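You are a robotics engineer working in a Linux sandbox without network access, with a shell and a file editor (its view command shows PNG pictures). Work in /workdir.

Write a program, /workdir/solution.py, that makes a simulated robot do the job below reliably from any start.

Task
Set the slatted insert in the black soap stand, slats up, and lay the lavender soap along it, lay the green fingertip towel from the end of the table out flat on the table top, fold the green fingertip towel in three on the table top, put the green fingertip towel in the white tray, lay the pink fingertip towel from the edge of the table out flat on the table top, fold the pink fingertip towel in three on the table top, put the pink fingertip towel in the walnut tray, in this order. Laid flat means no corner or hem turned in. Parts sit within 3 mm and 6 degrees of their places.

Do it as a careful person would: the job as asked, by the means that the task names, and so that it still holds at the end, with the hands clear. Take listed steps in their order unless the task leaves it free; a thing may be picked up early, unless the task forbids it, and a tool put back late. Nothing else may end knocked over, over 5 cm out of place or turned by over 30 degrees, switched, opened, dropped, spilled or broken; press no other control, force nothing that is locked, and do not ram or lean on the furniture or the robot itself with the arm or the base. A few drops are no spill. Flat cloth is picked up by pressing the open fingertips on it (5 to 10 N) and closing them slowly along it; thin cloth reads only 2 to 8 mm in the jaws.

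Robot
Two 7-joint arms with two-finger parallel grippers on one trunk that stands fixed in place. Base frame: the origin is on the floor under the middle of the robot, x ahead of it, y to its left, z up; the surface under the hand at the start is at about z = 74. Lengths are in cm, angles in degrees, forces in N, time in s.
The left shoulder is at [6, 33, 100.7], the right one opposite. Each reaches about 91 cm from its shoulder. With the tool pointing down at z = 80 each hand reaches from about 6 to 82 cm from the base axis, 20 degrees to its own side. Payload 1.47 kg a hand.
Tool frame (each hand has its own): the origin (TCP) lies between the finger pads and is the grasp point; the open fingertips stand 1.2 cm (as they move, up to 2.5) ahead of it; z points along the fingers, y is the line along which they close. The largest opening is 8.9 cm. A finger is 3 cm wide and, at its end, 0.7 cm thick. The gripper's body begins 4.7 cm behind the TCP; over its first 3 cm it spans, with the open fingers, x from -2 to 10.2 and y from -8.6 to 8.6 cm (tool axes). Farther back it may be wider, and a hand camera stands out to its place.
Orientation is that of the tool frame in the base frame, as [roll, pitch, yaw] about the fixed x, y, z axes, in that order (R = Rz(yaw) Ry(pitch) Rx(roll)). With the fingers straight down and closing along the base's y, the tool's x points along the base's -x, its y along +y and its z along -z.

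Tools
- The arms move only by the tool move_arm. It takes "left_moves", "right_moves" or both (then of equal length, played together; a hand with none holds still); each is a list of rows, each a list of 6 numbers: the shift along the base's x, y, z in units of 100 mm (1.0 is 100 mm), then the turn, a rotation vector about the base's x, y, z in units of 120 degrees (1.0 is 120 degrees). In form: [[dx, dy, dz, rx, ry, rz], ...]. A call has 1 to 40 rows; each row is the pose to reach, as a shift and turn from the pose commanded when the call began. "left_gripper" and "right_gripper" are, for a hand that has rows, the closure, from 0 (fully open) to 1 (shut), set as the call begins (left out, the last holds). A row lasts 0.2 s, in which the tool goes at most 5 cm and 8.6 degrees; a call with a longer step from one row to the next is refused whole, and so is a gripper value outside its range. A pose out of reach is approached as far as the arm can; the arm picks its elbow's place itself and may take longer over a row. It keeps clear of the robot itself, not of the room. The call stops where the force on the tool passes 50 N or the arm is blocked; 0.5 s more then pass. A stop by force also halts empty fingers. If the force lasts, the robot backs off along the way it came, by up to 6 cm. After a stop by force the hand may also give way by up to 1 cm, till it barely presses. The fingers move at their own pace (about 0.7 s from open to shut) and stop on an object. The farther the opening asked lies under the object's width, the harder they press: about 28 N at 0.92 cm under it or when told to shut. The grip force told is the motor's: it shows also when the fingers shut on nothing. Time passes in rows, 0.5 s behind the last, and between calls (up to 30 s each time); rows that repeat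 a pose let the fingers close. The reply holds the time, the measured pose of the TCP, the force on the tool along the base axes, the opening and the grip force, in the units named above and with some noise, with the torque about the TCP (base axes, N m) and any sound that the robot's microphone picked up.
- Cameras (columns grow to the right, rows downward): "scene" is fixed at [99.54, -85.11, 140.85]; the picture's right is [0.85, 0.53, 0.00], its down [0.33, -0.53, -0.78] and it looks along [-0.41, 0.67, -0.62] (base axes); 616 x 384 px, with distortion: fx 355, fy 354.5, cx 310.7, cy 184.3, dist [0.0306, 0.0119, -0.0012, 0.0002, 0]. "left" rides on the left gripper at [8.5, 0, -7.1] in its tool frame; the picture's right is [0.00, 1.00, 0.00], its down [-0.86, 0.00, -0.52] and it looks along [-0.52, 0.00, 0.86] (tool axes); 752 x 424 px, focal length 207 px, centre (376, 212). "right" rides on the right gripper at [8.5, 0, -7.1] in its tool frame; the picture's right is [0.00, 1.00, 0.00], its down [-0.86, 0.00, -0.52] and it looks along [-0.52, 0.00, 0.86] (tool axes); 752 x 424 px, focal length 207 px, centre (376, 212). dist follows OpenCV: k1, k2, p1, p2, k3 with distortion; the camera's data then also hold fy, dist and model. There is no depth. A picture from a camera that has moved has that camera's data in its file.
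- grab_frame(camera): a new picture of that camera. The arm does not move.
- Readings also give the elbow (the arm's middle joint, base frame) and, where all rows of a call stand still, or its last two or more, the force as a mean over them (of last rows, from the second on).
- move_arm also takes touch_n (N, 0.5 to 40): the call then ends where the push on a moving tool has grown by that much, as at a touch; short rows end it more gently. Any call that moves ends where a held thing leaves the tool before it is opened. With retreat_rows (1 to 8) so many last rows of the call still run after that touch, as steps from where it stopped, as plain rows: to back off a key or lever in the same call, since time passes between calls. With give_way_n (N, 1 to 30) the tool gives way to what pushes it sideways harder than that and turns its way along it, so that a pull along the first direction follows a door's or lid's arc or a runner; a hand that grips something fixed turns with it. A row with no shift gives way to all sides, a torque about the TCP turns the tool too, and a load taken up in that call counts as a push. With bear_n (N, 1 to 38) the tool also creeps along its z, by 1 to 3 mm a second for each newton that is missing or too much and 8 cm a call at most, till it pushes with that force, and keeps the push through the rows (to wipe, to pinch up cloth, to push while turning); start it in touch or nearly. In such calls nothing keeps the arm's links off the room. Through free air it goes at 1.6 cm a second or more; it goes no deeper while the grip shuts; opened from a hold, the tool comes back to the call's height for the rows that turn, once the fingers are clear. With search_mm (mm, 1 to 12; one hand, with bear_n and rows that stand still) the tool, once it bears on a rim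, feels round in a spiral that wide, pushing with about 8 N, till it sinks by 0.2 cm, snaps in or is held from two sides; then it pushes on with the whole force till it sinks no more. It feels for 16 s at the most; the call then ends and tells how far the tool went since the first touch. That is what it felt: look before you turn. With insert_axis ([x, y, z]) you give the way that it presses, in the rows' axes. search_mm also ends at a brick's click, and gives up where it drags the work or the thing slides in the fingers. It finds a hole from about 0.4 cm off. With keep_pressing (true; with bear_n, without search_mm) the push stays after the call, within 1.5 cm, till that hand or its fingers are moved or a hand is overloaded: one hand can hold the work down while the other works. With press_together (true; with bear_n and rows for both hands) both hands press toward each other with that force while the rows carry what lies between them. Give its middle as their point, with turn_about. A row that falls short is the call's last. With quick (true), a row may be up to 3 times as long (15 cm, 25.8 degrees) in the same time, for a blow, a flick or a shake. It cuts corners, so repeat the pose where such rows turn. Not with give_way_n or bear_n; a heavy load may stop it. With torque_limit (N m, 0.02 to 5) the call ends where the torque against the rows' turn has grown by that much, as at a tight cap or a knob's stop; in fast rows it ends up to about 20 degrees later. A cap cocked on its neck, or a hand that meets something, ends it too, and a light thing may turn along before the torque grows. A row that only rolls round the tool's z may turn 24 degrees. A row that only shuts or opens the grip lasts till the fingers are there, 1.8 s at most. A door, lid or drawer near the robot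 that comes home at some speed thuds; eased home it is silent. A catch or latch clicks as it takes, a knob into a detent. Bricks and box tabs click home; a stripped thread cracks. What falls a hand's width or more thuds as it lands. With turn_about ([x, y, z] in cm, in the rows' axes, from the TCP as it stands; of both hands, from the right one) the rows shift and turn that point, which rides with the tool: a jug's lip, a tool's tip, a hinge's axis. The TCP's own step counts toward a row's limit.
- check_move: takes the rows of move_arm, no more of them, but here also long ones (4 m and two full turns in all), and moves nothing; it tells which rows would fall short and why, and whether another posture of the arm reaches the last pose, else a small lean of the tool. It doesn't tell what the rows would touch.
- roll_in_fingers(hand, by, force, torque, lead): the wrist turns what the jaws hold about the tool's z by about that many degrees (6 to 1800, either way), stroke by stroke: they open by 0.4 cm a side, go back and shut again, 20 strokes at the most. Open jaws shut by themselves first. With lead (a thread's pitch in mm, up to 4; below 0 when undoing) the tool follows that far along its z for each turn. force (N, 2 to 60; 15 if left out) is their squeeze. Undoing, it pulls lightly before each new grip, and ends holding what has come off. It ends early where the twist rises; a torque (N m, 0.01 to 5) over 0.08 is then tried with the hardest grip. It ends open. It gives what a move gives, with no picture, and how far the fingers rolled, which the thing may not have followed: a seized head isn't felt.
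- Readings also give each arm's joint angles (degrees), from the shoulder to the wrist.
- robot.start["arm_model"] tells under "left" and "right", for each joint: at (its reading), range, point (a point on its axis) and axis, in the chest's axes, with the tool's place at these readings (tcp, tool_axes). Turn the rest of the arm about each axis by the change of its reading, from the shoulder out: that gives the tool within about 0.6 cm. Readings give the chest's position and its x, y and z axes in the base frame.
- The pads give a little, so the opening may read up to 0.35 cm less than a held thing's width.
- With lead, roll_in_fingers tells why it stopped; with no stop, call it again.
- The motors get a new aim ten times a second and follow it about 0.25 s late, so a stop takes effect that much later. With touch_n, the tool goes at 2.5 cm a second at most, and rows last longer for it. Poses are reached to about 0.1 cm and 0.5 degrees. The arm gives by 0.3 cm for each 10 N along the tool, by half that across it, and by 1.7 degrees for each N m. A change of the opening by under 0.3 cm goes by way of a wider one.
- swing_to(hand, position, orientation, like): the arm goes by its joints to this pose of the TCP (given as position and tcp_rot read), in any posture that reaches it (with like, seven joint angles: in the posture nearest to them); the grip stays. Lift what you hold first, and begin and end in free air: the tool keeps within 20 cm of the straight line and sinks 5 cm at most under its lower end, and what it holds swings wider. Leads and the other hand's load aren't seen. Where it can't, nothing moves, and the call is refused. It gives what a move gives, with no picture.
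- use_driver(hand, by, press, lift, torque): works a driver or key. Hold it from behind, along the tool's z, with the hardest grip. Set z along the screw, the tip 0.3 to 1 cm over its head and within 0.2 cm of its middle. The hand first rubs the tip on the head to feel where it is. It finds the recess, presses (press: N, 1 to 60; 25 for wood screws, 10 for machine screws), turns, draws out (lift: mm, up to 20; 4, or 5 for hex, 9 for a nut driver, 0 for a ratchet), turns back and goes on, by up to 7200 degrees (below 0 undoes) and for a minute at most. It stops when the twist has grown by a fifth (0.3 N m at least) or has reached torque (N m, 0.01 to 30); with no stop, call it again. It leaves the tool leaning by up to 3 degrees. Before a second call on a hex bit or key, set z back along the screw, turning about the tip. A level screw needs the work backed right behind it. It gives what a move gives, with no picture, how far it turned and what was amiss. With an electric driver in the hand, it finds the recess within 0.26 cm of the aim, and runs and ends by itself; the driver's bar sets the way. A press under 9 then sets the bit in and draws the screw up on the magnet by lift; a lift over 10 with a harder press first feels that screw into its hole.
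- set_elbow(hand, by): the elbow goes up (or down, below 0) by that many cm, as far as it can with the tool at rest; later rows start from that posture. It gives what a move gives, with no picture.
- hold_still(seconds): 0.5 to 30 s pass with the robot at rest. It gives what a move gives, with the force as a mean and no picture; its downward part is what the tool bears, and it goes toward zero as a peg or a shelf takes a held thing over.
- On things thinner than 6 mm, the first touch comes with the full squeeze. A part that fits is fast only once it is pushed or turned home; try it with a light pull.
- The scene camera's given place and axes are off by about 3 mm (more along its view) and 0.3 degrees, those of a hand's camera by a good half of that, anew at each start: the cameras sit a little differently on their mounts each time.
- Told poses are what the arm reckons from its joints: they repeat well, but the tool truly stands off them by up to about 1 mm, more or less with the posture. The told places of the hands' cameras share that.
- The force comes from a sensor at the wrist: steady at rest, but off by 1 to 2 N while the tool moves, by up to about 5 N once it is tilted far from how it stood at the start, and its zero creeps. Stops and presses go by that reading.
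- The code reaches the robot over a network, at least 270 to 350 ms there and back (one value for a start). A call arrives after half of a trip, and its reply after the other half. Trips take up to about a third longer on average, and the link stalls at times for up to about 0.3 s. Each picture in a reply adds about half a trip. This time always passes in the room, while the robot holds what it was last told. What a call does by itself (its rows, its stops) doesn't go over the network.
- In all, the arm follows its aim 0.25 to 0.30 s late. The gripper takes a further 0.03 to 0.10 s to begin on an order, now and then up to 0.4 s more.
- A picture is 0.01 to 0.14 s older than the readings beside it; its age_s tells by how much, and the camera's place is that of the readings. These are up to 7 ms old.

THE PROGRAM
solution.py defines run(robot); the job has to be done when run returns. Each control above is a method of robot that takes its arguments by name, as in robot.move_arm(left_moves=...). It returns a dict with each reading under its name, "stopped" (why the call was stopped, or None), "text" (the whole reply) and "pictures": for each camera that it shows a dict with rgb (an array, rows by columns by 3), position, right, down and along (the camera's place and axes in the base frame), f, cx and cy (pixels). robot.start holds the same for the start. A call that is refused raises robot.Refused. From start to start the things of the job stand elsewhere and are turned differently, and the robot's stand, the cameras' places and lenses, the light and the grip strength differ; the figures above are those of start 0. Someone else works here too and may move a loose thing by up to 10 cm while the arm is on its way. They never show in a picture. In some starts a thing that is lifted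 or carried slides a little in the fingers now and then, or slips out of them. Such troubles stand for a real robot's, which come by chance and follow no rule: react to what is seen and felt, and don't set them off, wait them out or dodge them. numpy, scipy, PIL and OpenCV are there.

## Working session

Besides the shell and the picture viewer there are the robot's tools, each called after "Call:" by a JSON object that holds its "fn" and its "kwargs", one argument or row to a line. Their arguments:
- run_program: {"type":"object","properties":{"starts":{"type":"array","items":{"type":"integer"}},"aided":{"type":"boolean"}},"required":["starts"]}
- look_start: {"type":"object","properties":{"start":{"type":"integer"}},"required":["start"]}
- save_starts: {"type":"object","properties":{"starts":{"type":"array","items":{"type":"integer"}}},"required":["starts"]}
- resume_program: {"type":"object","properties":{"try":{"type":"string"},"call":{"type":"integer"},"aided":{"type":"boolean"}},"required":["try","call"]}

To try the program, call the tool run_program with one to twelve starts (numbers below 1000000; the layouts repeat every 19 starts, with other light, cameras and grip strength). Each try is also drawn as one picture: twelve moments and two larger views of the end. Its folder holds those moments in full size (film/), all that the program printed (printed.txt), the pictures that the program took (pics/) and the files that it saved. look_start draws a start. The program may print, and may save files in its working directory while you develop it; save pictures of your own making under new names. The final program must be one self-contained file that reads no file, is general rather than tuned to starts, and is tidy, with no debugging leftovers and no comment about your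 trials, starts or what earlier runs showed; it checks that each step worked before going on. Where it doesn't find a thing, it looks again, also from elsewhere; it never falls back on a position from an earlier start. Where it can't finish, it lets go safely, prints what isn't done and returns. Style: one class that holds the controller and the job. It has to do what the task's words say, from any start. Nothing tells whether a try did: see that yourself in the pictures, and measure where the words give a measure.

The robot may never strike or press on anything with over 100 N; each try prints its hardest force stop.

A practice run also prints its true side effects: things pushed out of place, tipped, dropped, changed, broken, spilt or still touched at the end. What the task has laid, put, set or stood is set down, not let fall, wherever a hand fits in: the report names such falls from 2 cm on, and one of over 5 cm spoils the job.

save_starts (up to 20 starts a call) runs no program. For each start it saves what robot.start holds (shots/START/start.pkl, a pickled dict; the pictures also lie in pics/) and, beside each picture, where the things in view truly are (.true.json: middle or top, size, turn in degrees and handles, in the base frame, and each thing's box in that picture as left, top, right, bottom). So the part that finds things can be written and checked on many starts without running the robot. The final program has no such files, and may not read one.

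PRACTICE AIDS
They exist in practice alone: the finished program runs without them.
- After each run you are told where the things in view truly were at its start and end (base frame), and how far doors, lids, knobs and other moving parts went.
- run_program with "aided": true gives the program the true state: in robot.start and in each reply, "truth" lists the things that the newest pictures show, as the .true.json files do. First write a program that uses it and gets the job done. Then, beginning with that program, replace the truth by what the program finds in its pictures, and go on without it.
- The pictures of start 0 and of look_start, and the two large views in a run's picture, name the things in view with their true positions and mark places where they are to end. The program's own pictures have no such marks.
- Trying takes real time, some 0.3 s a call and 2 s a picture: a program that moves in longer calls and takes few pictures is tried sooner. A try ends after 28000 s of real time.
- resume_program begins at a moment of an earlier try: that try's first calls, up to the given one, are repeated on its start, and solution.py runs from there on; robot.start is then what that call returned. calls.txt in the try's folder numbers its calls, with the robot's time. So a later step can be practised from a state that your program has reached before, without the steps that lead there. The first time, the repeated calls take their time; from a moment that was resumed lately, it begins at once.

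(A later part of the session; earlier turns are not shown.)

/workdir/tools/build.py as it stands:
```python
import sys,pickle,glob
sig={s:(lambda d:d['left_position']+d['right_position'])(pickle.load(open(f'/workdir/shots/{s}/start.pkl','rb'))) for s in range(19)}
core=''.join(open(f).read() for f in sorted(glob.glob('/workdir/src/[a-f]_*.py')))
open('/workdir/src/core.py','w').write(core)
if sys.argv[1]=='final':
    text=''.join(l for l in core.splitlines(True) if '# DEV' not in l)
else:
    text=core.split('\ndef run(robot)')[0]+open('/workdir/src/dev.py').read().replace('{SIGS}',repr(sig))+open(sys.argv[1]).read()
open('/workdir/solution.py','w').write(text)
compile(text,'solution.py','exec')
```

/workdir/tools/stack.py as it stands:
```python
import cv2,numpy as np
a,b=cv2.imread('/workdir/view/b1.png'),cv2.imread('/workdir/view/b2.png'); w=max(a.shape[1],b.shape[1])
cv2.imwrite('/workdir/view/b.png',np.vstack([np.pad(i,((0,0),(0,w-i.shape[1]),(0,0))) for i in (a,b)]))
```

Call:
{"fn": "run_program", "kwargs": {
  "starts": [360,1006,1025,1044,1063,1082,1101,1120],
  "aided": true
}}

```text
start 360: the program crashed; ended at 29 s after 16 calls; force stops 0; side effects: none; picture: runs/060_start360/film.png
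truly, at the start (base frame, cm): slatted insert middle [57.6, -6.4, 74.8], turned 76.0 degrees; lavender soap middle [71.3, -34.7, 75.1], turned -65.0 degrees; fingertip towel middle [58.7, 10.4, 76.5], its own corners [[63.6, 9.6, 74.3], [58.5, 1.5, 74.3], [51.8, 2.4, 74.3], [66.7, 14.7, 74.3]], 23% lying open; table top top [65.0, -45.5, 74.0], turned -90.0 degrees; tray white top [48.5, -67.9, 74.6], turned 4.0 degrees; fingertip towel middle [35.0, 8.2, 76.0], its own corners [[38.3, 15.8, 74.3], [44.0, 7.9, 74.3], [23.0, 3.2, 74.3], [36.1, 13.5, 76.7]], 34% lying open; tray walnut top [43.1, -49.1, 74.6], turned -4.0 degrees; white tray middle [48.5, -67.9, 75.3], turned 4.0 degrees; walnut tray middle [43.1, -49.1, 75.3], turned -4.0 degrees; soap stand middle [62.0, -23.5, 74.9], turned -90.0 degrees
truly, at the end (base frame, cm): slatted insert middle [57.6, -6.4, 74.8], turned 76.0 degrees; lavender soap middle [71.3, -34.7, 75.1], turned -65.0 degrees; fingertip towel middle [58.7, 10.4, 76.5], its own corners [[63.6, 9.6, 74.3], [58.5, 1.5, 74.3], [51.8, 2.4, 74.3], [66.7, 14.7, 74.3]], 23% lying open; table top top [65.0, -45.5, 74.0], turned -90.0 degrees; tray white top [48.5, -67.9, 74.6], turned 4.0 degrees; fingertip towel middle [35.0, 8.2, 76.0], its own corners [[38.3, 15.8, 74.3], [44.0, 7.9, 74.3], [23.0, 3.2, 74.3], [36.1, 13.5, 76.7]], 34% lying open; tray walnut top [43.1, -49.1, 74.6], turned -4.0 degrees; soap stand middle [62.0, -23.5, 74.9], turned -90.0 degrees; walnut tray middle [43.1, -49.1, 75.3], turned -4.0 degrees
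0.55 [ 43. -54.   0.] | 0.48 [ 43.5 -48.5   0. ]
0.62 [ 43. -50.  -5.] | 0.77 [ 43.  -48.8  -5. ]
0.47 [ 43.2 -54.2   0. ] | 0.87 [ 43.  -48.8  -5. ]
Traceback (most recent call last):
  File "solution.py", line 1085, in run
    J.look_around(*SHAPE, *CLOTH); J.find_free_area("pink")
    ~~~~~~~~~~~~~^^^^^^^^^^^^^^^^
  File "solution.py", line 405, in look_around
    self.log("look", thing, round(score, 2), place if thing in SHAPE else place is not None and place.mean(0))  # DEV
    ^^^^^^^^
AttributeError: 'Job' object has no attribute 'log'

start 1006: the program crashed; ended at 29 s after 16 calls; force stops 0; side effects: none; picture: runs/060_start1006/film.png
truly, at the start (base frame, cm): slatted insert middle [57.6, -6.4, 74.8], turned 76.0 degrees; lavender soap middle [71.3, -34.7, 75.1], turned -65.0 degrees; fingertip towel middle [58.7, 10.4, 76.5], its own corners [[63.6, 9.6, 74.3], [58.5, 1.5, 74.3], [51.8, 2.4, 74.3], [66.7, 14.7, 74.3]], 23% lying open; table top top [65.0, -45.5, 74.0], turned -90.0 degrees; tray white top [48.5, -67.9, 74.6], turned 4.0 degrees; fingertip towel middle [35.0, 8.2, 76.0], its own corners [[38.3, 15.8, 74.3], [44.0, 7.9, 74.3], [23.0, 3.2, 74.3], [36.1, 13.5, 76.7]], 34% lying open; tray walnut top [43.1, -49.1, 74.6], turned -4.0 degrees; white tray middle [48.5, -67.9, 75.3], turned 4.0 degrees; walnut tray middle [43.1, -49.1, 75.3], turned -4.0 degrees
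truly, at the end (base frame, cm): slatted insert middle [57.6, -6.4, 74.8], turned 76.0 degrees; lavender soap middle [71.3, -34.7, 75.1], turned -65.0 degrees; fingertip towel middle [58.7, 10.4, 76.5], its own corners [[63.6, 9.6, 74.3], [58.5, 1.5, 74.3], [51.8, 2.4, 74.3], [66.7, 14.7, 74.3]], 23% lying open; table top top [65.0, -45.5, 74.0], turned -90.0 degrees; tray white top [48.5, -67.9, 74.6], turned 4.0 degrees; fingertip towel middle [35.0, 8.2, 76.0], its own corners [[38.3, 15.8, 74.3], [44.0, 7.9, 74.3], [23.0, 3.2, 74.3], [36.1, 13.5, 76.7]], 34% lying open; tray walnut top [43.1, -49.1, 74.6], turned -4.0 degrees; soap stand middle [62.0, -23.5, 74.9], turned -90.0 degrees; walnut tray middle [43.1, -49.1, 75.3], turned -4.0 degrees
0.59 [ 43.  -50.5  -5. ] | 0.47 [ 43. -48.   0.]
0.67 [ 43.2 -49.    0. ] | 0.79 [ 42.8 -48.8  -5. ]
0.42 [ 43.8 -54.8   0. ] | 0.89 [ 42.8 -48.8  -5. ]
Traceback (most recent call last):
  File "solution.py", line 1085, in run
    J.look_around(*SHAPE, *CLOTH); J.find_free_area("pink")
    ~~~~~~~~~~~~~^^^^^^^^^^^^^^^^
  File "solution.py", line 405, in look_around
    self.log("look", thing, round(score, 2), place if thing in SHAPE else place is not None and place.mean(0))  # DEV
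    ^^^^^^^^
AttributeError: 'Job' object has no attribute 'log'

start 1025: the program crashed; ended at 28 s after 16 calls; force stops 0; side effects: none; picture: runs/060_start1025/film.png
truly, at the start (base frame, cm): slatted insert middle [57.6, -6.4, 74.8], turned 76.0 degrees; lavender soap middle [71.3, -34.7, 75.1], turned -65.0 degrees; fingertip towel middle [58.7, 10.4, 76.5], its own corners [[63.6, 9.6, 74.3], [58.5, 1.5, 74.3], [51.8, 2.4, 74.3], [66.7, 14.7, 74.3]], 23% lying open; table top top [65.0, -45.5, 74.0], turned -90.0 degrees; tray white top [48.5, -67.9, 74.6], turned 4.0 degrees; fingertip towel middle [35.0, 8.2, 76.0], its own corners [[38.3, 15.8, 74.3], [44.0, 7.9, 74.3], [23.0, 3.2, 74.3], [36.1, 13.5, 76.7]], 34% lying open; tray walnut top [43.1, -49.1, 74.6], turned -4.0 degrees; walnut tray middle [43.1, -49.1, 75.3], turned -4.0 degrees; soap stand middle [62.0, -23.5, 74.9], turned -90.0 degrees; white tray middle [48.5, -67.9, 75.3], turned 4.0 degrees
truly, at the end (base frame, cm): slatted insert middle [57.6, -6.4, 74.8], turned 76.0 degrees; lavender soap middle [71.3, -34.7, 75.1], turned -65.0 degrees; fingertip towel middle [58.7, 10.4, 76.5], its own corners [[63.6, 9.6, 74.3], [58.5, 1.5, 74.3], [51.8, 2.4, 74.3], [66.7, 14.7, 74.3]], 23% lying open; table top top [65.0, -45.5, 74.0], turned -90.0 degrees; tray white top [48.5, -67.9, 74.6], turned 4.0 degrees; fingertip towel middle [35.0, 8.2, 76.0], its own corners [[38.3, 15.8, 74.3], [44.0, 7.9, 74.3], [23.0, 3.2, 74.3], [36.1, 13.5, 76.7]], 34% lying open; tray walnut top [43.1, -49.1, 74.6], turned -4.0 degrees; soap stand middle [62.0, -23.5, 74.9], turned -90.0 degrees; walnut tray middle [43.1, -49.1, 75.3], turned -4.0 degrees
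0.56 [ 43.2 -49.8  -5. ] | 0.44 [ 44.2 -54.    0. ]
0.63 [ 43.2 -49.5  -5. ] | 0.72 [ 43.2 -49.   -5. ]
0.44 [ 43.5 -53.8   0. ] | 0.88 [ 43.2 -48.8  -5. ]
Traceback (most recent call last):
  File "solution.py", line 1085, in run
    J.look_around(*SHAPE, *CLOTH); J.find_free_area("pink")
    ~~~~~~~~~~~~~^^^^^^^^^^^^^^^^
  File "solution.py", line 405, in look_around
    self.log("look", thing, round(score, 2), place if thing in SHAPE else place is not None and place.mean(0))  # DEV
    ^^^^^^^^
AttributeError: 'Job' object has no attribute 'log'

start 1044: the program crashed; ended at 31 s after 16 calls; force stops 0; side effects: none; picture: runs/060_start1044/film.png
truly, at the start (base frame, cm): slatted insert middle [57.6, -6.4, 74.8], turned 76.0 degrees; lavender soap middle [71.3, -34.7, 75.1], turned -65.0 degrees; fingertip towel middle [58.7, 10.3, 76.5], its own corners [[63.6, 9.5, 74.3], [58.5, 1.4, 74.3], [51.8, 2.4, 74.3], [66.7, 14.6, 74.3]], 23% lying open; table top top [65.0, -45.5, 74.0], turned -90.0 degrees; tray white top [48.5, -67.9, 74.6], turned 4.0 degrees; fingertip towel middle [35.0, 8.2, 76.0], its own corners [[38.3, 15.8, 74.3], [44.0, 7.9, 74.3], [23.0, 3.2, 74.3], [36.1, 13.4, 76.7]], 34% lying open; tray walnut top [43.0, -49.1, 74.6], turned -4.0 degrees; soap stand middle [62.0, -23.5, 74.9], turned -90.0 degrees; walnut tray middle [43.0, -49.1, 75.3], turned -4.0 degrees
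truly, at the end (base frame, cm): slatted insert middle [57.6, -6.4, 74.8], turned 76.0 degrees; lavender soap middle [71.3, -34.7, 75.1], turned -65.0 degrees; fingertip towel middle [58.7, 10.3, 76.5], its own corners [[63.6, 9.5, 74.3], [58.5, 1.4, 74.3], [51.8, 2.4, 74.3], [66.7, 14.6, 74.3]], 23% lying open; table top top [65.0, -45.5, 74.0], turned -90.0 degrees; tray white top [48.5, -67.9, 74.6], turned 4.0 degrees; fingertip towel middle [35.0, 8.2, 76.0], its own corners [[38.3, 15.8, 74.3], [44.0, 7.9, 74.3], [23.0, 3.2, 74.3], [36.1, 13.4, 76.7]], 34% lying open; tray walnut top [43.0, -49.1, 74.6], turned -4.0 degrees; soap stand middle [62.0, -23.5, 74.9], turned -90.0 degrees; walnut tray middle [43.0, -49.1, 75.3], turned -4.0 degrees
0.61 [ 43.  -50.2  -5. ] | 0.59 [ 43.8 -48.    0. ]
0.68 [ 43.  -48.2   0. ] | 0.78 [ 43.8 -48.8  -5. ]
0.42 [ 43.5 -54.2   0. ] | 0.86 [ 43.2 -48.8  -5. ]
Traceback (most recent call last):
  File "solution.py", line 1085, in run
    J.look_around(*SHAPE, *CLOTH); J.find_free_area("pink")
    ~~~~~~~~~~~~~^^^^^^^^^^^^^^^^
  File "solution.py", line 405, in look_around
    self.log("look", thing, round(score, 2), place if thing in SHAPE else place is not None and place.mean(0))  # DEV
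    ^^^^^^^^
AttributeError: 'Job' object has no attribute 'log'

start 1063: the program crashed; ended at 28 s after 16 calls; force stops 0; side effects: none; picture: runs/060_start1063/film.png
truly, at the start (base frame, cm): slatted insert middle [57.6, -6.4, 74.8], turned 76.0 degrees; lavender soap middle [71.3, -34.7, 75.1], turned -65.0 degrees; fingertip towel middle [58.7, 10.4, 76.5], its own corners [[63.6, 9.6, 74.3], [58.5, 1.5, 74.3], [51.8, 2.4, 74.3], [66.7, 14.7, 74.3]], 23% lying open; table top top [65.0, -45.5, 74.0], turned -90.0 degrees; tray white top [48.5, -67.9, 74.6], turned 4.0 degrees; fingertip towel middle [35.0, 8.2, 76.0], its own corners [[38.3, 15.8, 74.3], [44.0, 7.9, 74.3], [23.0, 3.2, 74.3], [36.1, 13.5, 76.7]], 34% lying open; tray walnut top [43.1, -49.1, 74.6], turned -4.0 degrees; soap stand middle [62.0, -23.5, 74.9], turned -90.0 degrees; walnut tray middle [43.1, -49.1, 75.3], turned -4.0 degrees
truly, at the end (base frame, cm): slatted insert middle [57.6, -6.4, 74.8], turned 76.0 degrees; lavender soap middle [71.3, -34.7, 75.1], turned -65.0 degrees; fingertip towel middle [58.7, 10.4, 76.5], its own corners [[63.6, 9.6, 74.3], [58.5, 1.5, 74.3], [51.8, 2.4, 74.3], [66.7, 14.7, 74.3]], 23% lying open; table top top [65.0, -45.5, 74.0], turned -90.0 degrees; tray white top [48.5, -67.9, 74.6], turned 4.0 degrees; fingertip towel middle [35.0, 8.2, 76.0], its own corners [[38.3, 15.8, 74.3], [44.0, 7.9, 74.3], [23.0, 3.2, 74.3], [36.1, 13.5, 76.7]], 34% lying open; tray walnut top [43.1, -49.1, 74.6], turned -4.0 degrees; soap stand middle [62.0, -23.5, 74.9], turned -90.0 degrees; walnut tray middle [43.1, -49.1, 75.3], turned -4.0 degrees
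0.54 [ 43.  -49.8  -5. ] | 0.48 [ 43.5 -48.8   0. ]
0.67 [ 43.  -47.8   0. ] | 0.78 [ 43.2 -49.2  -5. ]
0.38 [ 44.  -54.2   5. ] | 0.87 [ 43.2 -49.2  -5. ]
Traceback (most recent call last):
  File "solution.py", line 1085, in run
    J.look_around(*SHAPE, *CLOTH); J.find_free_area("pink")
    ~~~~~~~~~~~~~^^^^^^^^^^^^^^^^
  File "solution.py", line 405, in look_around
    self.log("look", thing, round(score, 2), place if thing in SHAPE else place is not None and place.mean(0))  # DEV
    ^^^^^^^^
AttributeError: 'Job' object has no attribute 'log'

start 1082: the program crashed; ended at 29 s after 16 calls; force stops 0; side effects: none; picture: runs/060_start1082/film.png
truly, at the start (base frame, cm): slatted insert middle [57.6, -6.4, 74.8], turned 76.0 degrees; lavender soap middle [71.3, -34.7, 75.1], turned -65.0 degrees; fingertip towel middle [58.7, 10.3, 76.5], its own corners [[63.6, 9.5, 74.3], [58.5, 1.4, 74.3], [51.8, 2.4, 74.3], [66.7, 14.6, 74.3]], 23% lying open; table top top [65.0, -45.5, 74.0], turned -90.0 degrees; tray white top [48.5, -67.9, 74.6], turned 4.0 degrees; fingertip towel middle [35.0, 8.2, 76.0], its own corners [[38.3, 15.8, 74.3], [44.0, 7.9, 74.3], [23.0, 3.2, 74.3], [36.1, 13.4, 76.7]], 34% lying open; tray walnut top [43.0, -49.1, 74.6], turned -4.0 degrees; walnut tray middle [43.0, -49.1, 75.3], turned -4.0 degrees; soap stand middle [62.0, -23.5, 74.9], turned -90.0 degrees; white tray middle [48.5, -67.9, 75.3], turned 4.0 degrees
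truly, at the end (base frame, cm): slatted insert middle [57.6, -6.4, 74.8], turned 76.0 degrees; lavender soap middle [71.3, -34.7, 75.1], turned -65.0 degrees; fingertip towel middle [58.7, 10.3, 76.5], its own corners [[63.6, 9.5, 74.3], [58.5, 1.4, 74.3], [51.8, 2.4, 74.3], [66.7, 14.6, 74.3]], 23% lying open; table top top [65.0, -45.5, 74.0], turned -90.0 degrees; tray white top [48.5, -67.9, 74.6], turned 4.0 degrees; fingertip towel middle [35.0, 8.2, 76.0], its own corners [[38.3, 15.8, 74.3], [44.0, 7.9, 74.3], [23.0, 3.2, 74.3], [36.1, 13.4, 76.7]], 34% lying open; tray walnut top [43.0, -49.1, 74.6], turned -4.0 degrees; soap stand middle [62.0, -23.5, 74.9], turned -90.0 degrees; walnut tray middle [43.0, -49.1, 75.3], turned -4.0 degrees
0.51 [ 43.5 -50.5  -5. ] | 0.55 [ 43.8 -48.5   0. ]
0.63 [ 43.5 -50.2  -5. ] | 0.79 [ 43.2 -49.   -5. ]
0.43 [ 43.2 -55.    0. ] | 0.86 [ 43.2 -49.   -5. ]
Traceback (most recent call last):
  File "solution.py", line 1085, in run
    J.look_around(*SHAPE, *CLOTH); J.find_free_area("pink")
    ~~~~~~~~~~~~~^^^^^^^^^^^^^^^^
  File "solution.py", line 405, in look_around
    self.log("look", thing, round(score, 2), place if thing in SHAPE else place is not None and place.mean(0))  # DEV
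    ^^^^^^^^
AttributeError: 'Job' object has no attribute 'log'

start 1101: the program crashed; ended at 30 s after 16 calls; force stops 0; side effects: none; picture: runs/060_start1101/film.png
truly, at the start (base frame, cm): slatted insert middle [57.6, -6.4, 74.8], turned 76.0 degrees; lavender soap middle [71.3, -34.7, 75.1], turned -65.0 degrees; fingertip towel middle [58.7, 10.4, 76.5], its own corners [[63.6, 9.6, 74.3], [58.5, 1.5, 74.3], [51.8, 2.4, 74.3], [66.7, 14.7, 74.3]], 23% lying open; table top top [65.0, -45.5, 74.0], turned -90.0 degrees; tray white top [48.5, -67.9, 74.6], turned 4.0 degrees; fingertip towel middle [35.0, 8.2, 76.0], its own corners [[38.3, 15.8, 74.3], [44.0, 7.9, 74.3], [23.0, 3.2, 74.3], [36.1, 13.5, 76.7]], 34% lying open; tray walnut top [43.1, -49.1, 74.6], turned -4.0 degrees; walnut tray middle [43.1, -49.1, 75.3], turned -4.0 degrees; soap stand middle [62.0, -23.5, 74.9], turned -90.0 degrees
truly, at the end (base frame, cm): slatted insert middle [57.6, -6.4, 74.8], turned 76.0 degrees; lavender soap middle [71.3, -34.7, 75.1], turned -65.0 degrees; fingertip towel middle [58.7, 10.4, 76.5], its own corners [[63.6, 9.6, 74.3], [58.5, 1.5, 74.3], [51.8, 2.4, 74.3], [66.7, 14.7, 74.3]], 23% lying open; table top top [65.0, -45.5, 74.0], turned -90.0 degrees; tray white top [48.5, -67.9, 74.6], turned 4.0 degrees; fingertip towel middle [35.0, 8.2, 76.0], its own corners [[38.3, 15.8, 74.3], [44.0, 7.9, 74.3], [23.0, 3.2, 74.3], [36.1, 13.5, 76.7]], 34% lying open; tray walnut top [43.1, -49.1, 74.6], turned -4.0 degrees; soap stand middle [62.0, -23.5, 74.9], turned -90.0 degrees; walnut tray middle [43.1, -49.1, 75.3], turned -4.0 degrees
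0.51 [ 42.8 -49.8  -5. ] | 0.50 [ 43.5 -48.    0. ]
0.68 [ 43.2 -46.8  -5. ] | 0.81 [ 43.2 -48.8  -5. ]
0.39 [ 42.8 -54.    0. ] | 0.88 [ 43.2 -48.8  -5. ]
Traceback (most recent call last):
  File "solution.py", line 1085, in run
    J.look_around(*SHAPE, *CLOTH); J.find_free_area("pink")
    ~~~~~~~~~~~~~^^^^^^^^^^^^^^^^
  File "solution.py", line 405, in look_around
    self.log("look", thing, round(score, 2), place if thing in SHAPE else place is not None and place.mean(0))  # DEV
    ^^^^^^^^
AttributeError: 'Job' object has no attribute 'log'

start 1120: the program crashed; ended at 31 s after 16 calls; force stops 0; side effects: none; picture: runs/060_start1120/film.png
truly, at the start (base frame, cm): slatted insert middle [57.6, -6.4, 74.8], turned 76.0 degrees; lavender soap middle [71.3, -34.7, 75.1], turned -65.0 degrees; fingertip towel middle [58.7, 10.4, 76.5], its own corners [[63.6, 9.6, 74.3], [58.5, 1.5, 74.3], [51.8, 2.4, 74.3], [66.7, 14.7, 74.3]], 23% lying open; table top top [65.0, -45.5, 74.0], turned -90.0 degrees; tray white top [48.5, -67.9, 74.6], turned 4.0 degrees; fingertip towel middle [35.0, 8.2, 76.0], its own corners [[38.3, 15.8, 74.3], [44.0, 7.9, 74.3], [23.0, 3.2, 74.3], [36.1, 13.5, 76.7]], 34% lying open; tray walnut top [43.1, -49.1, 74.6], turned -4.0 degrees; soap stand middle [62.0, -23.5, 74.9], turned -90.0 degrees; walnut tray middle [43.1, -49.1, 75.3], turned -4.0 degrees
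truly, at the end (base frame, cm): slatted insert middle [57.6, -6.4, 74.8], turned 76.0 degrees; lavender soap middle [71.3, -34.7, 75.1], turned -65.0 degrees; fingertip towel middle [58.7, 10.4, 76.5], its own corners [[63.6, 9.6, 74.3], [58.5, 1.5, 74.3], [51.8, 2.4, 74.3], [66.7, 14.7, 74.3]], 23% lying open; table top top [65.0, -45.5, 74.0], turned -90.0 degrees; tray white top [48.5, -67.9, 74.6], turned 4.0 degrees; fingertip towel middle [35.0, 8.2, 76.0], its own corners [[38.3, 15.8, 74.3], [44.0, 7.9, 74.3], [23.0, 3.2, 74.3], [36.1, 13.5, 76.7]], 34% lying open; tray walnut top [43.1, -49.1, 74.6], turned -4.0 degrees; soap stand middle [62.0, -23.5, 74.9], turned -90.0 degrees; walnut tray middle [43.1, -49.1, 75.3], turned -4.0 degrees
0.57 [ 43.2 -49.2  -5. ] | 0.59 [ 43.5 -48.5   0. ]
0.67 [ 43.2 -46.5  -5. ] | 0.81 [ 43.2 -49.   -5. ]
0.42 [ 43.5 -53.8   0. ] | 0.87 [ 43.2 -48.8  -5. ]
Traceback (most recent call last):
  File "solution.py", line 1085, in run
    J.look_around(*SHAPE, *CLOTH); J.find_free_area("pink")
    ~~~~~~~~~~~~~^^^^^^^^^^^^^^^^
  File "solution.py", line 405, in look_around
    self.log("look", thing, round(score, 2), place if thing in SHAPE else place is not None and place.mean(0))  # DEV
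    ^^^^^^^^
AttributeError: 'Job' object has no attribute 'log'
```

```bash
cd /workdir && python3 tools/build.py final && cp solution.py final_v8.py && diff final_v7.py final_v8.py; grep -c "DEV\|self.log" solution.py
```

```text
957a958
>         self.locate_tray("walnut tray")    # its rim borders the free area
0
```

Call:
{"fn": "run_program", "kwargs": {
  "starts": [360,379,362,363,364,365,366,367,368,369,370,371]
}}

```text
start 360: the program ran to its end; ended at 642 s after 261 calls; force stops 0; side effects: none; picture: runs/061_start360/film.png
truly, at the start (base frame, cm): slatted insert middle [57.6, -6.4, 74.8], turned 76.0 degrees; lavender soap middle [71.3, -34.7, 75.1], turned -65.0 degrees; fingertip towel middle [58.7, 10.4, 76.5], its own corners [[63.6, 9.6, 74.3], [58.5, 1.5, 74.3], [51.8, 2.4, 74.3], [66.7, 14.7, 74.3]], 23% lying open; table top top [65.0, -45.5, 74.0], turned -90.0 degrees; tray white top [48.5, -67.9, 74.6], turned 4.0 degrees; fingertip towel middle [35.0, 8.2, 76.0], its own corners [[38.3, 15.8, 74.3], [44.0, 7.9, 74.3], [23.0, 3.2, 74.3], [36.1, 13.5, 76.7]], 34% lying open; tray walnut top [43.1, -49.1, 74.6], turned -4.0 degrees; white tray middle [48.5, -67.9, 75.3], turned 4.0 degrees; walnut tray middle [43.1, -49.1, 75.3], turned -4.0 degrees; soap stand middle [62.0, -23.5, 74.9], turned -90.0 degrees
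truly, at the end (base frame, cm): slatted insert middle [62.0, -23.5, 75.8], turned 91.0 degrees; lavender soap middle [62.0, -23.6, 77.8], turned 90.0 degrees; fingertip towel middle [49.1, -67.2, 75.6], its own corners [[34.9, -63.8, 77.0], [63.3, -63.0, 76.7], [62.7, -72.1, 74.9], [33.4, -69.7, 75.0]], 35% lying open; table top top [65.0, -45.5, 74.0], turned -90.0 degrees; tray white top [48.5, -67.9, 74.6], turned 4.0 degrees; fingertip towel middle [42.9, -49.3, 75.6], its own corners [[56.9, -44.5, 74.9], [28.2, -44.9, 75.6], [29.1, -54.5, 76.6], [57.4, -52.6, 76.2]], 37% lying open; tray walnut top [43.1, -49.1, 74.6], turned -4.0 degrees; soap stand middle [62.0, -23.5, 74.9], turned -90.0 degrees; walnut tray middle [43.1, -49.1, 75.3], turned -4.0 degrees

start 379: the program ran to its end; ended at 978 s after 388 calls; force stops 0; side effects: none; picture: runs/061_start379/film.png
truly, at the start (base frame, cm): slatted insert middle [57.6, -6.4, 74.8], turned 76.0 degrees; lavender soap middle [71.3, -34.7, 75.1], turned -65.0 degrees; fingertip towel middle [58.7, 10.4, 76.5], its own corners [[63.6, 9.6, 74.3], [58.5, 1.5, 74.3], [51.8, 2.4, 74.3], [66.7, 14.7, 74.3]], 23% lying open; table top top [65.0, -45.5, 74.0], turned -90.0 degrees; tray white top [48.5, -67.9, 74.6], turned 4.0 degrees; fingertip towel middle [35.0, 8.2, 76.0], its own corners [[38.3, 15.8, 74.3], [44.0, 7.9, 74.3], [23.0, 3.2, 74.3], [36.1, 13.5, 76.7]], 34% lying open; tray walnut top [43.1, -49.1, 74.6], turned -4.0 degrees; white tray middle [48.5, -67.9, 75.3], turned 4.0 degrees; walnut tray middle [43.1, -49.1, 75.3], turned -4.0 degrees
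truly, at the end (base frame, cm): slatted insert middle [62.0, -23.5, 75.8], turned 91.0 degrees; lavender soap middle [62.1, -23.5, 77.8], turned 91.0 degrees; fingertip towel middle [48.6, -68.2, 75.6], its own corners [[60.8, -73.3, 74.9], [60.5, -63.5, 77.3], [36.1, -64.3, 76.6], [34.2, -71.9, 75.0]], 35% lying open; table top top [65.0, -45.5, 74.0], turned -90.0 degrees; tray white top [48.5, -67.9, 74.6], turned 4.0 degrees; fingertip towel middle [43.5, -49.2, 75.6], its own corners [[57.5, -54.2, 76.6], [29.2, -52.6, 76.1], [28.6, -44.8, 74.9], [58.0, -45.1, 74.9]], 35% lying open; tray walnut top [43.1, -49.1, 74.6], turned -4.0 degrees; soap stand middle [62.0, -23.5, 74.9], turned -90.0 degrees; walnut tray middle [43.1, -49.1, 75.3], turned -4.0 degrees

start 362: the program ran to its end; ended at 850 s after 333 calls; force stops 0; side effects: none; picture: runs/061_start362/film.png
truly, at the start (base frame, cm): slatted insert middle [58.0, -18.4, 74.8], turned 95.0 degrees; lavender soap middle [72.3, 10.1, 75.1], turned 106.0 degrees; fingertip towel middle [63.7, 25.4, 76.5], its own corners [[68.5, 24.6, 74.3], [63.5, 16.5, 74.3], [56.8, 17.4, 74.3], [71.7, 29.7, 74.3]], 23% lying open; table top top [70.0, -30.5, 74.0], turned -90.0 degrees; tray white top [52.0, -53.9, 74.6], turned 0.0 degrees; fingertip towel middle [40.0, 23.2, 76.0], its own corners [[43.3, 30.8, 74.3], [49.0, 22.9, 74.3], [28.0, 18.2, 74.3], [41.1, 28.5, 76.7]], 34% lying open; tray walnut top [49.9, -34.3, 74.6], turned -5.0 degrees; walnut tray middle [49.9, -34.3, 75.3], turned -5.0 degrees; soap stand middle [67.0, -8.5, 74.9], turned -90.0 degrees
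truly, at the end (base frame, cm): slatted insert middle [67.1, -8.6, 75.8], turned 90.0 degrees; lavender soap middle [67.2, -8.5, 77.8], turned -90.0 degrees; fingertip towel middle [51.5, -54.4, 75.6], its own corners [[36.6, -58.5, 74.9], [65.9, -59.1, 75.1], [65.5, -49.9, 76.4], [36.9, -51.3, 77.1]], 34% lying open; table top top [70.0, -30.5, 74.0], turned -90.0 degrees; tray white top [52.0, -53.9, 74.6], turned 0.0 degrees; fingertip towel middle [50.7, -34.7, 75.6], its own corners [[63.8, -39.7, 76.7], [63.2, -29.9, 75.3], [36.7, -30.1, 75.1], [37.7, -38.2, 76.9]], 34% lying open; tray walnut top [49.9, -34.3, 74.6], turned -5.0 degrees; walnut tray middle [49.9, -34.3, 75.3], turned -5.0 degrees; soap stand middle [67.0, -8.5, 74.9], turned -90.0 degrees; white tray middle [52.0, -53.9, 75.3], turned 0.0 degrees

start 363: the program ran to its end; ended at 653 s after 264 calls; force stops 0; side effects: none; picture: runs/061_start363/film.png
truly, at the start (base frame, cm): slatted insert middle [55.8, 15.3, 74.8], turned 2.0 degrees; lavender soap middle [61.6, -9.9, 75.1], turned 27.0 degrees; fingertip towel middle [63.7, 35.3, 76.6], its own corners [[68.6, 34.5, 74.3], [63.5, 26.4, 74.3], [57.0, 27.3, 74.3], [71.7, 39.7, 74.3]], 23% lying open; table top top [70.0, -20.5, 74.0], turned -90.0 degrees; tray white top [51.9, -42.3, 74.6], turned -2.0 degrees; fingertip towel middle [45.8, 35.6, 75.8], its own corners [[48.7, 43.1, 74.3], [54.6, 33.4, 74.2], [33.9, 33.1, 74.3], [46.9, 40.4, 77.2]], 37% lying open; tray walnut top [50.4, -24.0, 74.6], turned -5.0 degrees; walnut tray middle [50.4, -24.0, 75.3], turned -5.0 degrees; soap stand middle [67.0, 1.5, 74.9], turned -90.0 degrees
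truly, at the end (base frame, cm): slatted insert middle [67.1, 1.5, 75.8], turned -90.0 degrees; lavender soap middle [67.0, 1.6, 77.8], turned 90.0 degrees; fingertip towel middle [52.0, -43.2, 75.5], its own corners [[38.2, -47.8, 74.9], [39.9, -37.5, 76.7], [65.9, -39.7, 76.2], [64.3, -48.7, 74.9]], 37% lying open; table top top [70.0, -20.5, 74.0], turned -90.0 degrees; tray white top [51.9, -42.3, 74.6], turned -2.0 degrees; fingertip towel middle [50.7, -24.4, 75.6], its own corners [[64.8, -29.3, 76.6], [36.3, -26.6, 76.4], [35.6, -20.8, 74.9], [64.7, -19.9, 74.9]], 34% lying open; tray walnut top [50.4, -24.0, 74.6], turned -5.0 degrees; walnut tray middle [50.4, -24.0, 75.3], turned -5.0 degrees; white tray middle [51.9, -42.3, 75.3], turned -2.0 degrees; soap stand middle [67.0, 1.5, 74.9], turned -90.0 degrees

start 364: the program ran to its end; ended at 756 s after 297 calls; force stops 0; side effects: none; picture: runs/061_start364/film.png
truly, at the start (base frame, cm): slatted insert middle [79.4, 11.5, 74.8], turned 10.0 degrees; lavender soap middle [70.8, -9.5, 75.1], turned 151.0 degrees; fingertip towel middle [58.7, 30.4, 76.5], its own corners [[63.5, 29.6, 74.3], [58.5, 21.5, 74.3], [51.8, 22.4, 74.3], [66.7, 34.7, 74.3]], 23% lying open; table top top [65.0, -25.5, 74.0], turned -90.0 degrees; tray white top [49.1, -48.5, 74.6], turned -5.0 degrees; fingertip towel middle [35.0, 28.2, 76.0], its own corners [[38.3, 35.8, 74.3], [44.0, 27.9, 74.3], [23.0, 23.2, 74.3], [36.1, 33.5, 76.7]], 34% lying open; tray walnut top [44.9, -28.6, 74.6], turned 1.0 degrees; soap stand middle [62.0, -3.5, 74.9], turned -90.0 degrees; walnut tray middle [44.9, -28.6, 75.3], turned 1.0 degrees
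truly, at the end (base frame, cm): slatted insert middle [62.0, -3.5, 75.8], turned 90.0 degrees; lavender soap middle [62.0, -3.6, 77.8], turned -90.0 degrees; fingertip towel middle [49.7, -48.7, 75.5], its own corners [[35.3, -44.3, 76.5], [64.0, -45.3, 76.1], [63.5, -54.3, 74.9], [34.0, -50.7, 74.9]], 36% lying open; table top top [65.0, -25.5, 74.0], turned -90.0 degrees; tray white top [49.1, -48.5, 74.6], turned -5.0 degrees; fingertip towel middle [44.4, -28.0, 75.6], its own corners [[58.1, -32.8, 76.6], [29.9, -30.3, 76.8], [29.5, -24.6, 74.9], [58.7, -23.6, 75.1]], 35% lying open; tray walnut top [44.9, -28.6, 74.6], turned 1.0 degrees; walnut tray middle [44.9, -28.6, 75.3], turned 1.0 degrees; soap stand middle [62.0, -3.5, 74.9], turned -90.0 degrees; white tray middle [49.1, -48.5, 75.3], turned -5.0 degrees

start 365: the program ran to its end; ended at 929 s after 375 calls; force stops 0; side effects: none; picture: runs/061_start365/film.png
truly, at the start (base frame, cm): slatted insert middle [50.8, 7.8, 74.8], turned 95.0 degrees; lavender soap middle [73.0, -6.9, 75.1], turned 41.0 degrees; fingertip towel middle [58.7, 30.4, 76.5], its own corners [[63.5, 29.6, 74.3], [58.5, 21.5, 74.3], [51.8, 22.4, 74.3], [66.7, 34.7, 74.3]], 23% lying open; table top top [65.0, -25.5, 74.0], turned -90.0 degrees; tray white top [44.0, -47.4, 74.6], turned 5.0 degrees; fingertip towel middle [35.0, 28.2, 76.0], its own corners [[38.3, 35.8, 74.3], [44.0, 27.9, 74.3], [23.0, 23.2, 74.3], [36.1, 33.5, 76.7]], 34% lying open; tray walnut top [42.4, -28.3, 74.6], turned 3.0 degrees; white tray middle [44.0, -47.4, 75.3], turned 5.0 degrees; soap stand middle [62.0, -3.5, 74.9], turned -90.0 degrees; walnut tray middle [42.4, -28.3, 75.3], turned 3.0 degrees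; blue pyjama top middle [62.4, -79.9, 76.9], its own corners (two of the hem, then the upper outer ends) [[67.2, -81.9, 74.2], [60.7, -81.4, 74.1], [53.9, -82.0, 74.1], [68.9, -76.2, 74.1]], the middle of its top edge [56.9, -78.5, 76.2], 20% lying open
truly, at the end (base frame, cm): slatted insert middle [62.0, -3.5, 75.8], turned 90.0 degrees; lavender soap middle [62.1, -3.4, 77.8], turned 90.0 degrees; fingertip towel middle [44.8, -46.8, 75.6], its own corners [[58.4, -51.4, 74.9], [29.0, -48.6, 74.9], [30.9, -43.3, 76.6], [59.0, -42.7, 76.6]], 36% lying open; table top top [65.0, -25.5, 74.0], turned -90.0 degrees; tray white top [44.0, -47.4, 74.6], turned 5.0 degrees; fingertip towel middle [43.0, -28.0, 75.5], its own corners [[27.7, -26.3, 74.9], [56.7, -22.2, 74.9], [56.9, -31.4, 76.6], [28.6, -31.6, 76.5]], 36% lying open; tray walnut top [42.4, -28.3, 74.6], turned 3.0 degrees; walnut tray middle [42.4, -28.3, 75.3], turned 3.0 degrees; white tray middle [44.0, -47.4, 75.3], turned 5.0 degrees; soap stand middle [62.0, -3.5, 74.9], turned -90.0 degrees

start 366: the program ran to its end; ended at 600 s after 242 calls; force stops 0; side effects: none; picture: runs/061_start366/film.png
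truly, at the start (base frame, cm): slatted insert middle [61.5, 18.3, 74.8], turned -45.0 degrees; lavender soap middle [76.0, 10.2, 75.1], turned 77.0 degrees; fingertip towel middle [63.7, 35.4, 76.5], its own corners [[68.5, 34.6, 74.3], [63.5, 26.5, 74.3], [56.8, 27.4, 74.3], [71.7, 39.7, 74.3]], 23% lying open; table top top [70.0, -20.5, 74.0], turned -90.0 degrees; tray white top [52.7, -42.6, 74.6], turned 3.0 degrees; fingertip towel middle [40.0, 33.2, 76.0], its own corners [[43.3, 40.8, 74.3], [49.0, 32.9, 74.3], [28.0, 28.2, 74.3], [41.1, 38.5, 76.7]], 34% lying open; tray walnut top [50.4, -22.9, 74.6], turned 7.0 degrees; walnut tray middle [50.4, -22.9, 75.3], turned 7.0 degrees; soap stand middle [67.0, 1.5, 74.9], turned -90.0 degrees
truly, at the end (base frame, cm): slatted insert middle [67.0, 1.6, 75.8], turned -90.0 degrees; lavender soap middle [67.0, 1.6, 77.8], turned 89.0 degrees; fingertip towel middle [52.7, -42.7, 75.5], its own corners [[37.6, -46.7, 74.9], [66.9, -47.3, 75.1], [66.9, -38.1, 76.7], [38.0, -40.5, 76.5]], 36% lying open; table top top [70.0, -20.5, 74.0], turned -90.0 degrees; tray white top [52.7, -42.6, 74.6], turned 3.0 degrees; fingertip towel middle [51.3, -22.6, 75.6], its own corners [[62.9, -15.8, 74.9], [64.6, -25.6, 76.1], [40.0, -29.2, 76.4], [36.9, -19.5, 74.9]], 35% lying open; tray walnut top [50.4, -22.9, 74.6], turned 7.0 degrees; walnut tray middle [50.4, -22.9, 75.3], turned 7.0 degrees; white tray middle [52.7, -42.6, 75.3], turned 3.0 degrees; soap stand middle [67.0, 1.5, 74.9], turned -90.0 degrees

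start 367: the program ran to its end; ended at 621 s after 242 calls; force stops 0; side effects: none; picture: runs/061_start367/film.png
truly, at the start (base frame, cm): slatted insert middle [58.6, 11.9, 74.8], turned -173.0 degrees; lavender soap middle [60.3, -15.9, 75.1], turned 179.0 degrees; fingertip towel middle [58.7, 30.3, 76.5], its own corners [[63.6, 29.5, 74.3], [58.5, 21.4, 74.3], [51.8, 22.4, 74.3], [66.7, 34.6, 74.3]], 23% lying open; table top top [65.0, -25.5, 74.0], turned -90.0 degrees; tray white top [47.7, -47.3, 74.6], turned 1.0 degrees; fingertip towel middle [40.1, 32.0, 75.9], its own corners [[41.8, 39.4, 74.3], [49.5, 31.0, 74.3], [27.6, 28.2, 74.3], [40.6, 37.1, 77.5]], 35% lying open; tray walnut top [44.8, -29.6, 74.6], turned -2.0 degrees; walnut tray middle [44.8, -29.6, 75.3], turned -2.0 degrees; soap stand middle [62.0, -3.5, 74.9], turned -90.0 degrees; white tray middle [47.7, -47.3, 75.3], turned 1.0 degrees
truly, at the end (base frame, cm): slatted insert middle [62.1, -3.5, 75.8], turned 90.0 degrees; lavender soap middle [62.0, -3.5, 77.8], turned -90.0 degrees; fingertip towel middle [46.8, -47.1, 75.5], its own corners [[61.1, -51.5, 76.3], [32.0, -48.9, 76.0], [31.3, -45.3, 74.9], [60.5, -42.0, 74.9]], 37% lying open; table top top [65.0, -25.5, 74.0], turned -90.0 degrees; tray white top [47.7, -47.3, 74.6], turned 1.0 degrees; fingertip towel middle [46.0, -29.3, 75.6], its own corners [[31.9, -24.8, 74.9], [33.7, -33.2, 78.0], [59.3, -34.1, 76.4], [58.6, -24.4, 74.9]], 36% lying open; tray walnut top [44.8, -29.6, 74.6], turned -2.0 degrees; walnut tray middle [44.8, -29.6, 75.3], turned -2.0 degrees; white tray middle [47.7, -47.3, 75.3], turned 1.0 degrees; soap stand middle [62.0, -3.5, 74.9], turned -90.0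 degrees

start 368: the program ran to its end; ended at 846 s after 326 calls; force stops 0; side effects: none; picture: runs/061_start368/film.png
truly, at the start (base frame, cm): slatted insert middle [79.6, 5.3, 74.8], turned 53.0 degrees; lavender soap middle [57.4, 2.6, 75.1], turned -6.0 degrees; fingertip towel middle [63.7, 35.3, 76.5], its own corners [[68.6, 34.5, 74.3], [63.5, 26.4, 74.3], [56.8, 27.4, 74.3], [71.7, 39.6, 74.3]], 23% lying open; table top top [70.0, -20.5, 74.0], turned -90.0 degrees; tray white top [47.1, -42.2, 74.6], turned 4.0 degrees; fingertip towel middle [40.0, 33.2, 76.0], its own corners [[43.3, 40.8, 74.3], [49.0, 32.9, 74.3], [28.0, 28.2, 74.3], [41.1, 38.4, 76.7]], 34% lying open; tray walnut top [49.6, -22.2, 74.6], turned -2.0 degrees; walnut tray middle [49.6, -22.2, 75.3], turned -2.0 degrees; soap stand middle [67.0, 1.5, 74.9], turned -90.0 degrees
truly, at the end (base frame, cm): slatted insert middle [67.0, 1.6, 75.8], turned -90.0 degrees; lavender soap middle [67.1, 1.5, 77.8], turned -90.0 degrees; fingertip towel middle [46.4, -42.0, 75.6], its own corners [[32.0, -38.2, 76.7], [61.0, -38.1, 76.6], [60.1, -46.7, 74.9], [31.0, -45.1, 74.9]], 35% lying open; table top top [70.0, -20.5, 74.0], turned -90.0 degrees; tray white top [47.1, -42.2, 74.6], turned 4.0 degrees; fingertip towel middle [50.9, -22.1, 75.6], its own corners [[36.9, -17.0, 75.1], [38.0, -25.8, 77.3], [63.8, -27.4, 76.3], [63.6, -17.3, 74.9]], 35% lying open; tray walnut top [49.6, -22.2, 74.6], turned -2.0 degrees; walnut tray middle [49.6, -22.2, 75.3], turned -2.0 degrees; white tray middle [47.1, -42.2, 75.3], turned 4.0 degrees; soap stand middle [67.0, 1.5, 74.9], turned -90.0 degrees

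start 369: the program ran to its end; ended at 619 s after 247 calls; force stops 0; side effects: none; picture: runs/061_start369/film.png
truly, at the start (base frame, cm): slatted insert middle [81.8, 9.1, 74.8], turned -71.0 degrees; lavender soap middle [60.2, 12.8, 75.1], turned 88.0 degrees; fingertip towel middle [63.7, 35.3, 76.5], its own corners [[68.6, 34.5, 74.3], [63.5, 26.4, 74.3], [56.8, 27.4, 74.3], [71.7, 39.6, 74.3]], 23% lying open; table top top [70.0, -20.5, 74.0], turned -90.0 degrees; tray white top [53.1, -43.8, 74.6], turned 0.0 degrees; fingertip towel middle [44.6, 33.1, 75.9], its own corners [[48.2, 40.7, 74.3], [54.2, 32.7, 74.3], [32.6, 30.2, 74.3], [41.7, 46.8, 74.3]], 40% lying open; tray walnut top [51.0, -23.2, 74.6], turned -6.0 degrees; walnut tray middle [51.0, -23.2, 75.3], turned -6.0 degrees; soap stand middle [67.0, 1.5, 74.9], turned -90.0 degrees; white tray middle [53.1, -43.8, 75.3], turned 0.0 degrees
truly, at the end (base frame, cm): slatted insert middle [67.0, 1.5, 75.8], turned -90.0 degrees; lavender soap middle [67.1, 1.4, 77.8], turned 90.0 degrees; fingertip towel middle [52.9, -43.2, 75.6], its own corners [[38.1, -48.0, 75.0], [67.0, -47.9, 75.2], [67.2, -39.6, 76.3], [39.4, -38.1, 77.0]], 37% lying open; table top top [70.0, -20.5, 74.0], turned -90.0 degrees; tray white top [53.1, -43.8, 74.6], turned 0.0 degrees; fingertip towel middle [52.1, -22.5, 75.5], its own corners [[63.7, -28.7, 76.4], [65.7, -19.7, 75.0], [40.1, -15.7, 74.9], [39.0, -25.0, 76.3]], 35% lying open; tray walnut top [51.0, -23.2, 74.6], turned -6.0 degrees; walnut tray middle [51.0, -23.2, 75.3], turned -6.0 degrees; white tray middle [53.1, -43.8, 75.3], turned 0.0 degrees; soap stand middle [67.0, 1.5, 74.9], turned -90.0 degrees

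start 370: the program ran to its end; ended at 646 s after 264 calls; force stops 0; side effects: none; picture: runs/061_start370/film.png
truly, at the start (base frame, cm): slatted insert middle [63.8, 15.3, 74.8], turned -13.0 degrees; lavender soap middle [71.7, -13.3, 75.1], turned 40.0 degrees; fingertip towel middle [63.7, 35.3, 76.5], its own corners [[68.6, 34.5, 74.3], [63.5, 26.4, 74.3], [56.8, 27.4, 74.3], [71.7, 39.6, 74.3]], 23% lying open; table top top [70.0, -20.5, 74.0], turned -90.0 degrees; tray white top [51.9, -44.0, 74.6], turned 1.0 degrees; fingertip towel middle [40.0, 33.2, 76.0], its own corners [[43.3, 40.8, 74.3], [49.0, 32.9, 74.3], [28.0, 28.2, 74.3], [41.1, 38.4, 76.7]], 34% lying open; tray walnut top [48.5, -25.0, 74.6], turned 0.0 degrees; white tray middle [51.9, -44.0, 75.3], turned 1.0 degrees; walnut tray middle [48.5, -25.0, 75.3], turned 0.0 degrees
truly, at the end (base frame, cm): slatted insert middle [66.9, 1.5, 75.8], turned -90.0 degrees; lavender soap middle [67.0, 1.6, 77.8], turned 90.0 degrees; fingertip towel middle [51.4, -44.6, 75.5], its own corners [[36.2, -47.9, 74.9], [65.7, -48.7, 75.1], [65.0, -39.1, 76.6], [36.7, -43.2, 76.6]], 36% lying open; table top top [70.0, -20.5, 74.0], turned -90.0 degrees; tray white top [51.9, -44.0, 74.6], turned 1.0 degrees; fingertip towel middle [48.7, -24.9, 75.5], its own corners [[34.4, -27.9, 76.9], [62.5, -28.9, 76.7], [62.6, -19.8, 74.9], [33.5, -22.1, 75.0]], 36% lying open; tray walnut top [48.5, -25.0, 74.6], turned 0.0 degrees; walnut tray middle [48.5, -25.0, 75.3], turned 0.0 degrees; white tray middle [51.9, -44.0, 75.3], turned 1.0 degrees; soap stand middle [67.0, 1.5, 74.9], turned -90.0 degrees

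start 371: the program ran to its end; ended at 569 s after 244 calls; force stops 0; side effects: none; picture: runs/061_start371/film.png
truly, at the start (base frame, cm): slatted insert middle [79.4, 6.1, 74.8], turned -123.0 degrees; lavender soap middle [63.7, -19.5, 75.1], turned 12.0 degrees; fingertip towel middle [63.7, 25.4, 76.5], its own corners [[68.5, 24.6, 74.3], [63.5, 16.5, 74.3], [56.8, 17.4, 74.3], [71.7, 29.7, 74.3]], 23% lying open; table top top [70.0, -30.5, 74.0], turned -90.0 degrees; tray white top [53.6, -52.1, 74.6], turned 0.0 degrees; fingertip towel middle [40.0, 23.2, 76.0], its own corners [[43.3, 30.8, 74.3], [49.0, 22.9, 74.3], [28.0, 18.2, 74.3], [41.1, 28.5, 76.7]], 34% lying open; tray walnut top [46.4, -34.8, 74.6], turned -1.0 degrees; walnut tray middle [46.4, -34.8, 75.3], turned -1.0 degrees; soap stand middle [67.0, -8.5, 74.9], turned -90.0 degrees
truly, at the end (base frame, cm): slatted insert middle [67.0, -8.6, 75.8], turned -89.0 degrees; lavender soap middle [67.1, -8.6, 77.8], turned 91.0 degrees; fingertip towel middle [53.4, -52.1, 75.6], its own corners [[37.8, -55.1, 75.1], [67.0, -56.8, 75.1], [67.8, -47.5, 76.6], [39.2, -48.8, 76.6]], 36% lying open; table top top [70.0, -30.5, 74.0], turned -90.0 degrees; tray white top [53.6, -52.1, 74.6], turned 0.0 degrees; fingertip towel middle [47.3, -35.0, 75.5], its own corners [[60.8, -39.0, 76.7], [59.6, -29.7, 75.0], [33.0, -31.4, 75.1], [34.3, -38.6, 76.5]], 36% lying open; tray walnut top [46.4, -34.8, 74.6], turned -1.0 degrees; walnut tray middle [46.4, -34.8, 75.3], turned -1.0 degrees; soap stand middle [67.0, -8.5, 74.9], turned -90.0 degrees; white tray middle [53.6, -52.1, 75.3], turned 0.0 degrees
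```

```bash
cd /workdir; cmp solution.py final_v8.py && echo same; for d in runs/061_*; do echo "== $d: $(cat $d/printed.txt | head -5)"; done; python3 tools/v9.py 'runs/061_*' flat 110 13 && cp view/a.png view/b1.png && python3 tools/v9.py 'runs/061_*' tray 185 14 && cp view/a.png view/b2.png && python3 tools/stack.py
```

```text
same
== runs/061_start360: 
== runs/061_start362: 
== runs/061_start363: 
== runs/061_start364: 
== runs/061_start365: 
== runs/061_start366: 
== runs/061_start367: 
== runs/061_start368: 
== runs/061_start369: 
== runs/061_start370: 
== runs/061_start371: 
== runs/061_start379: 
26
28
```

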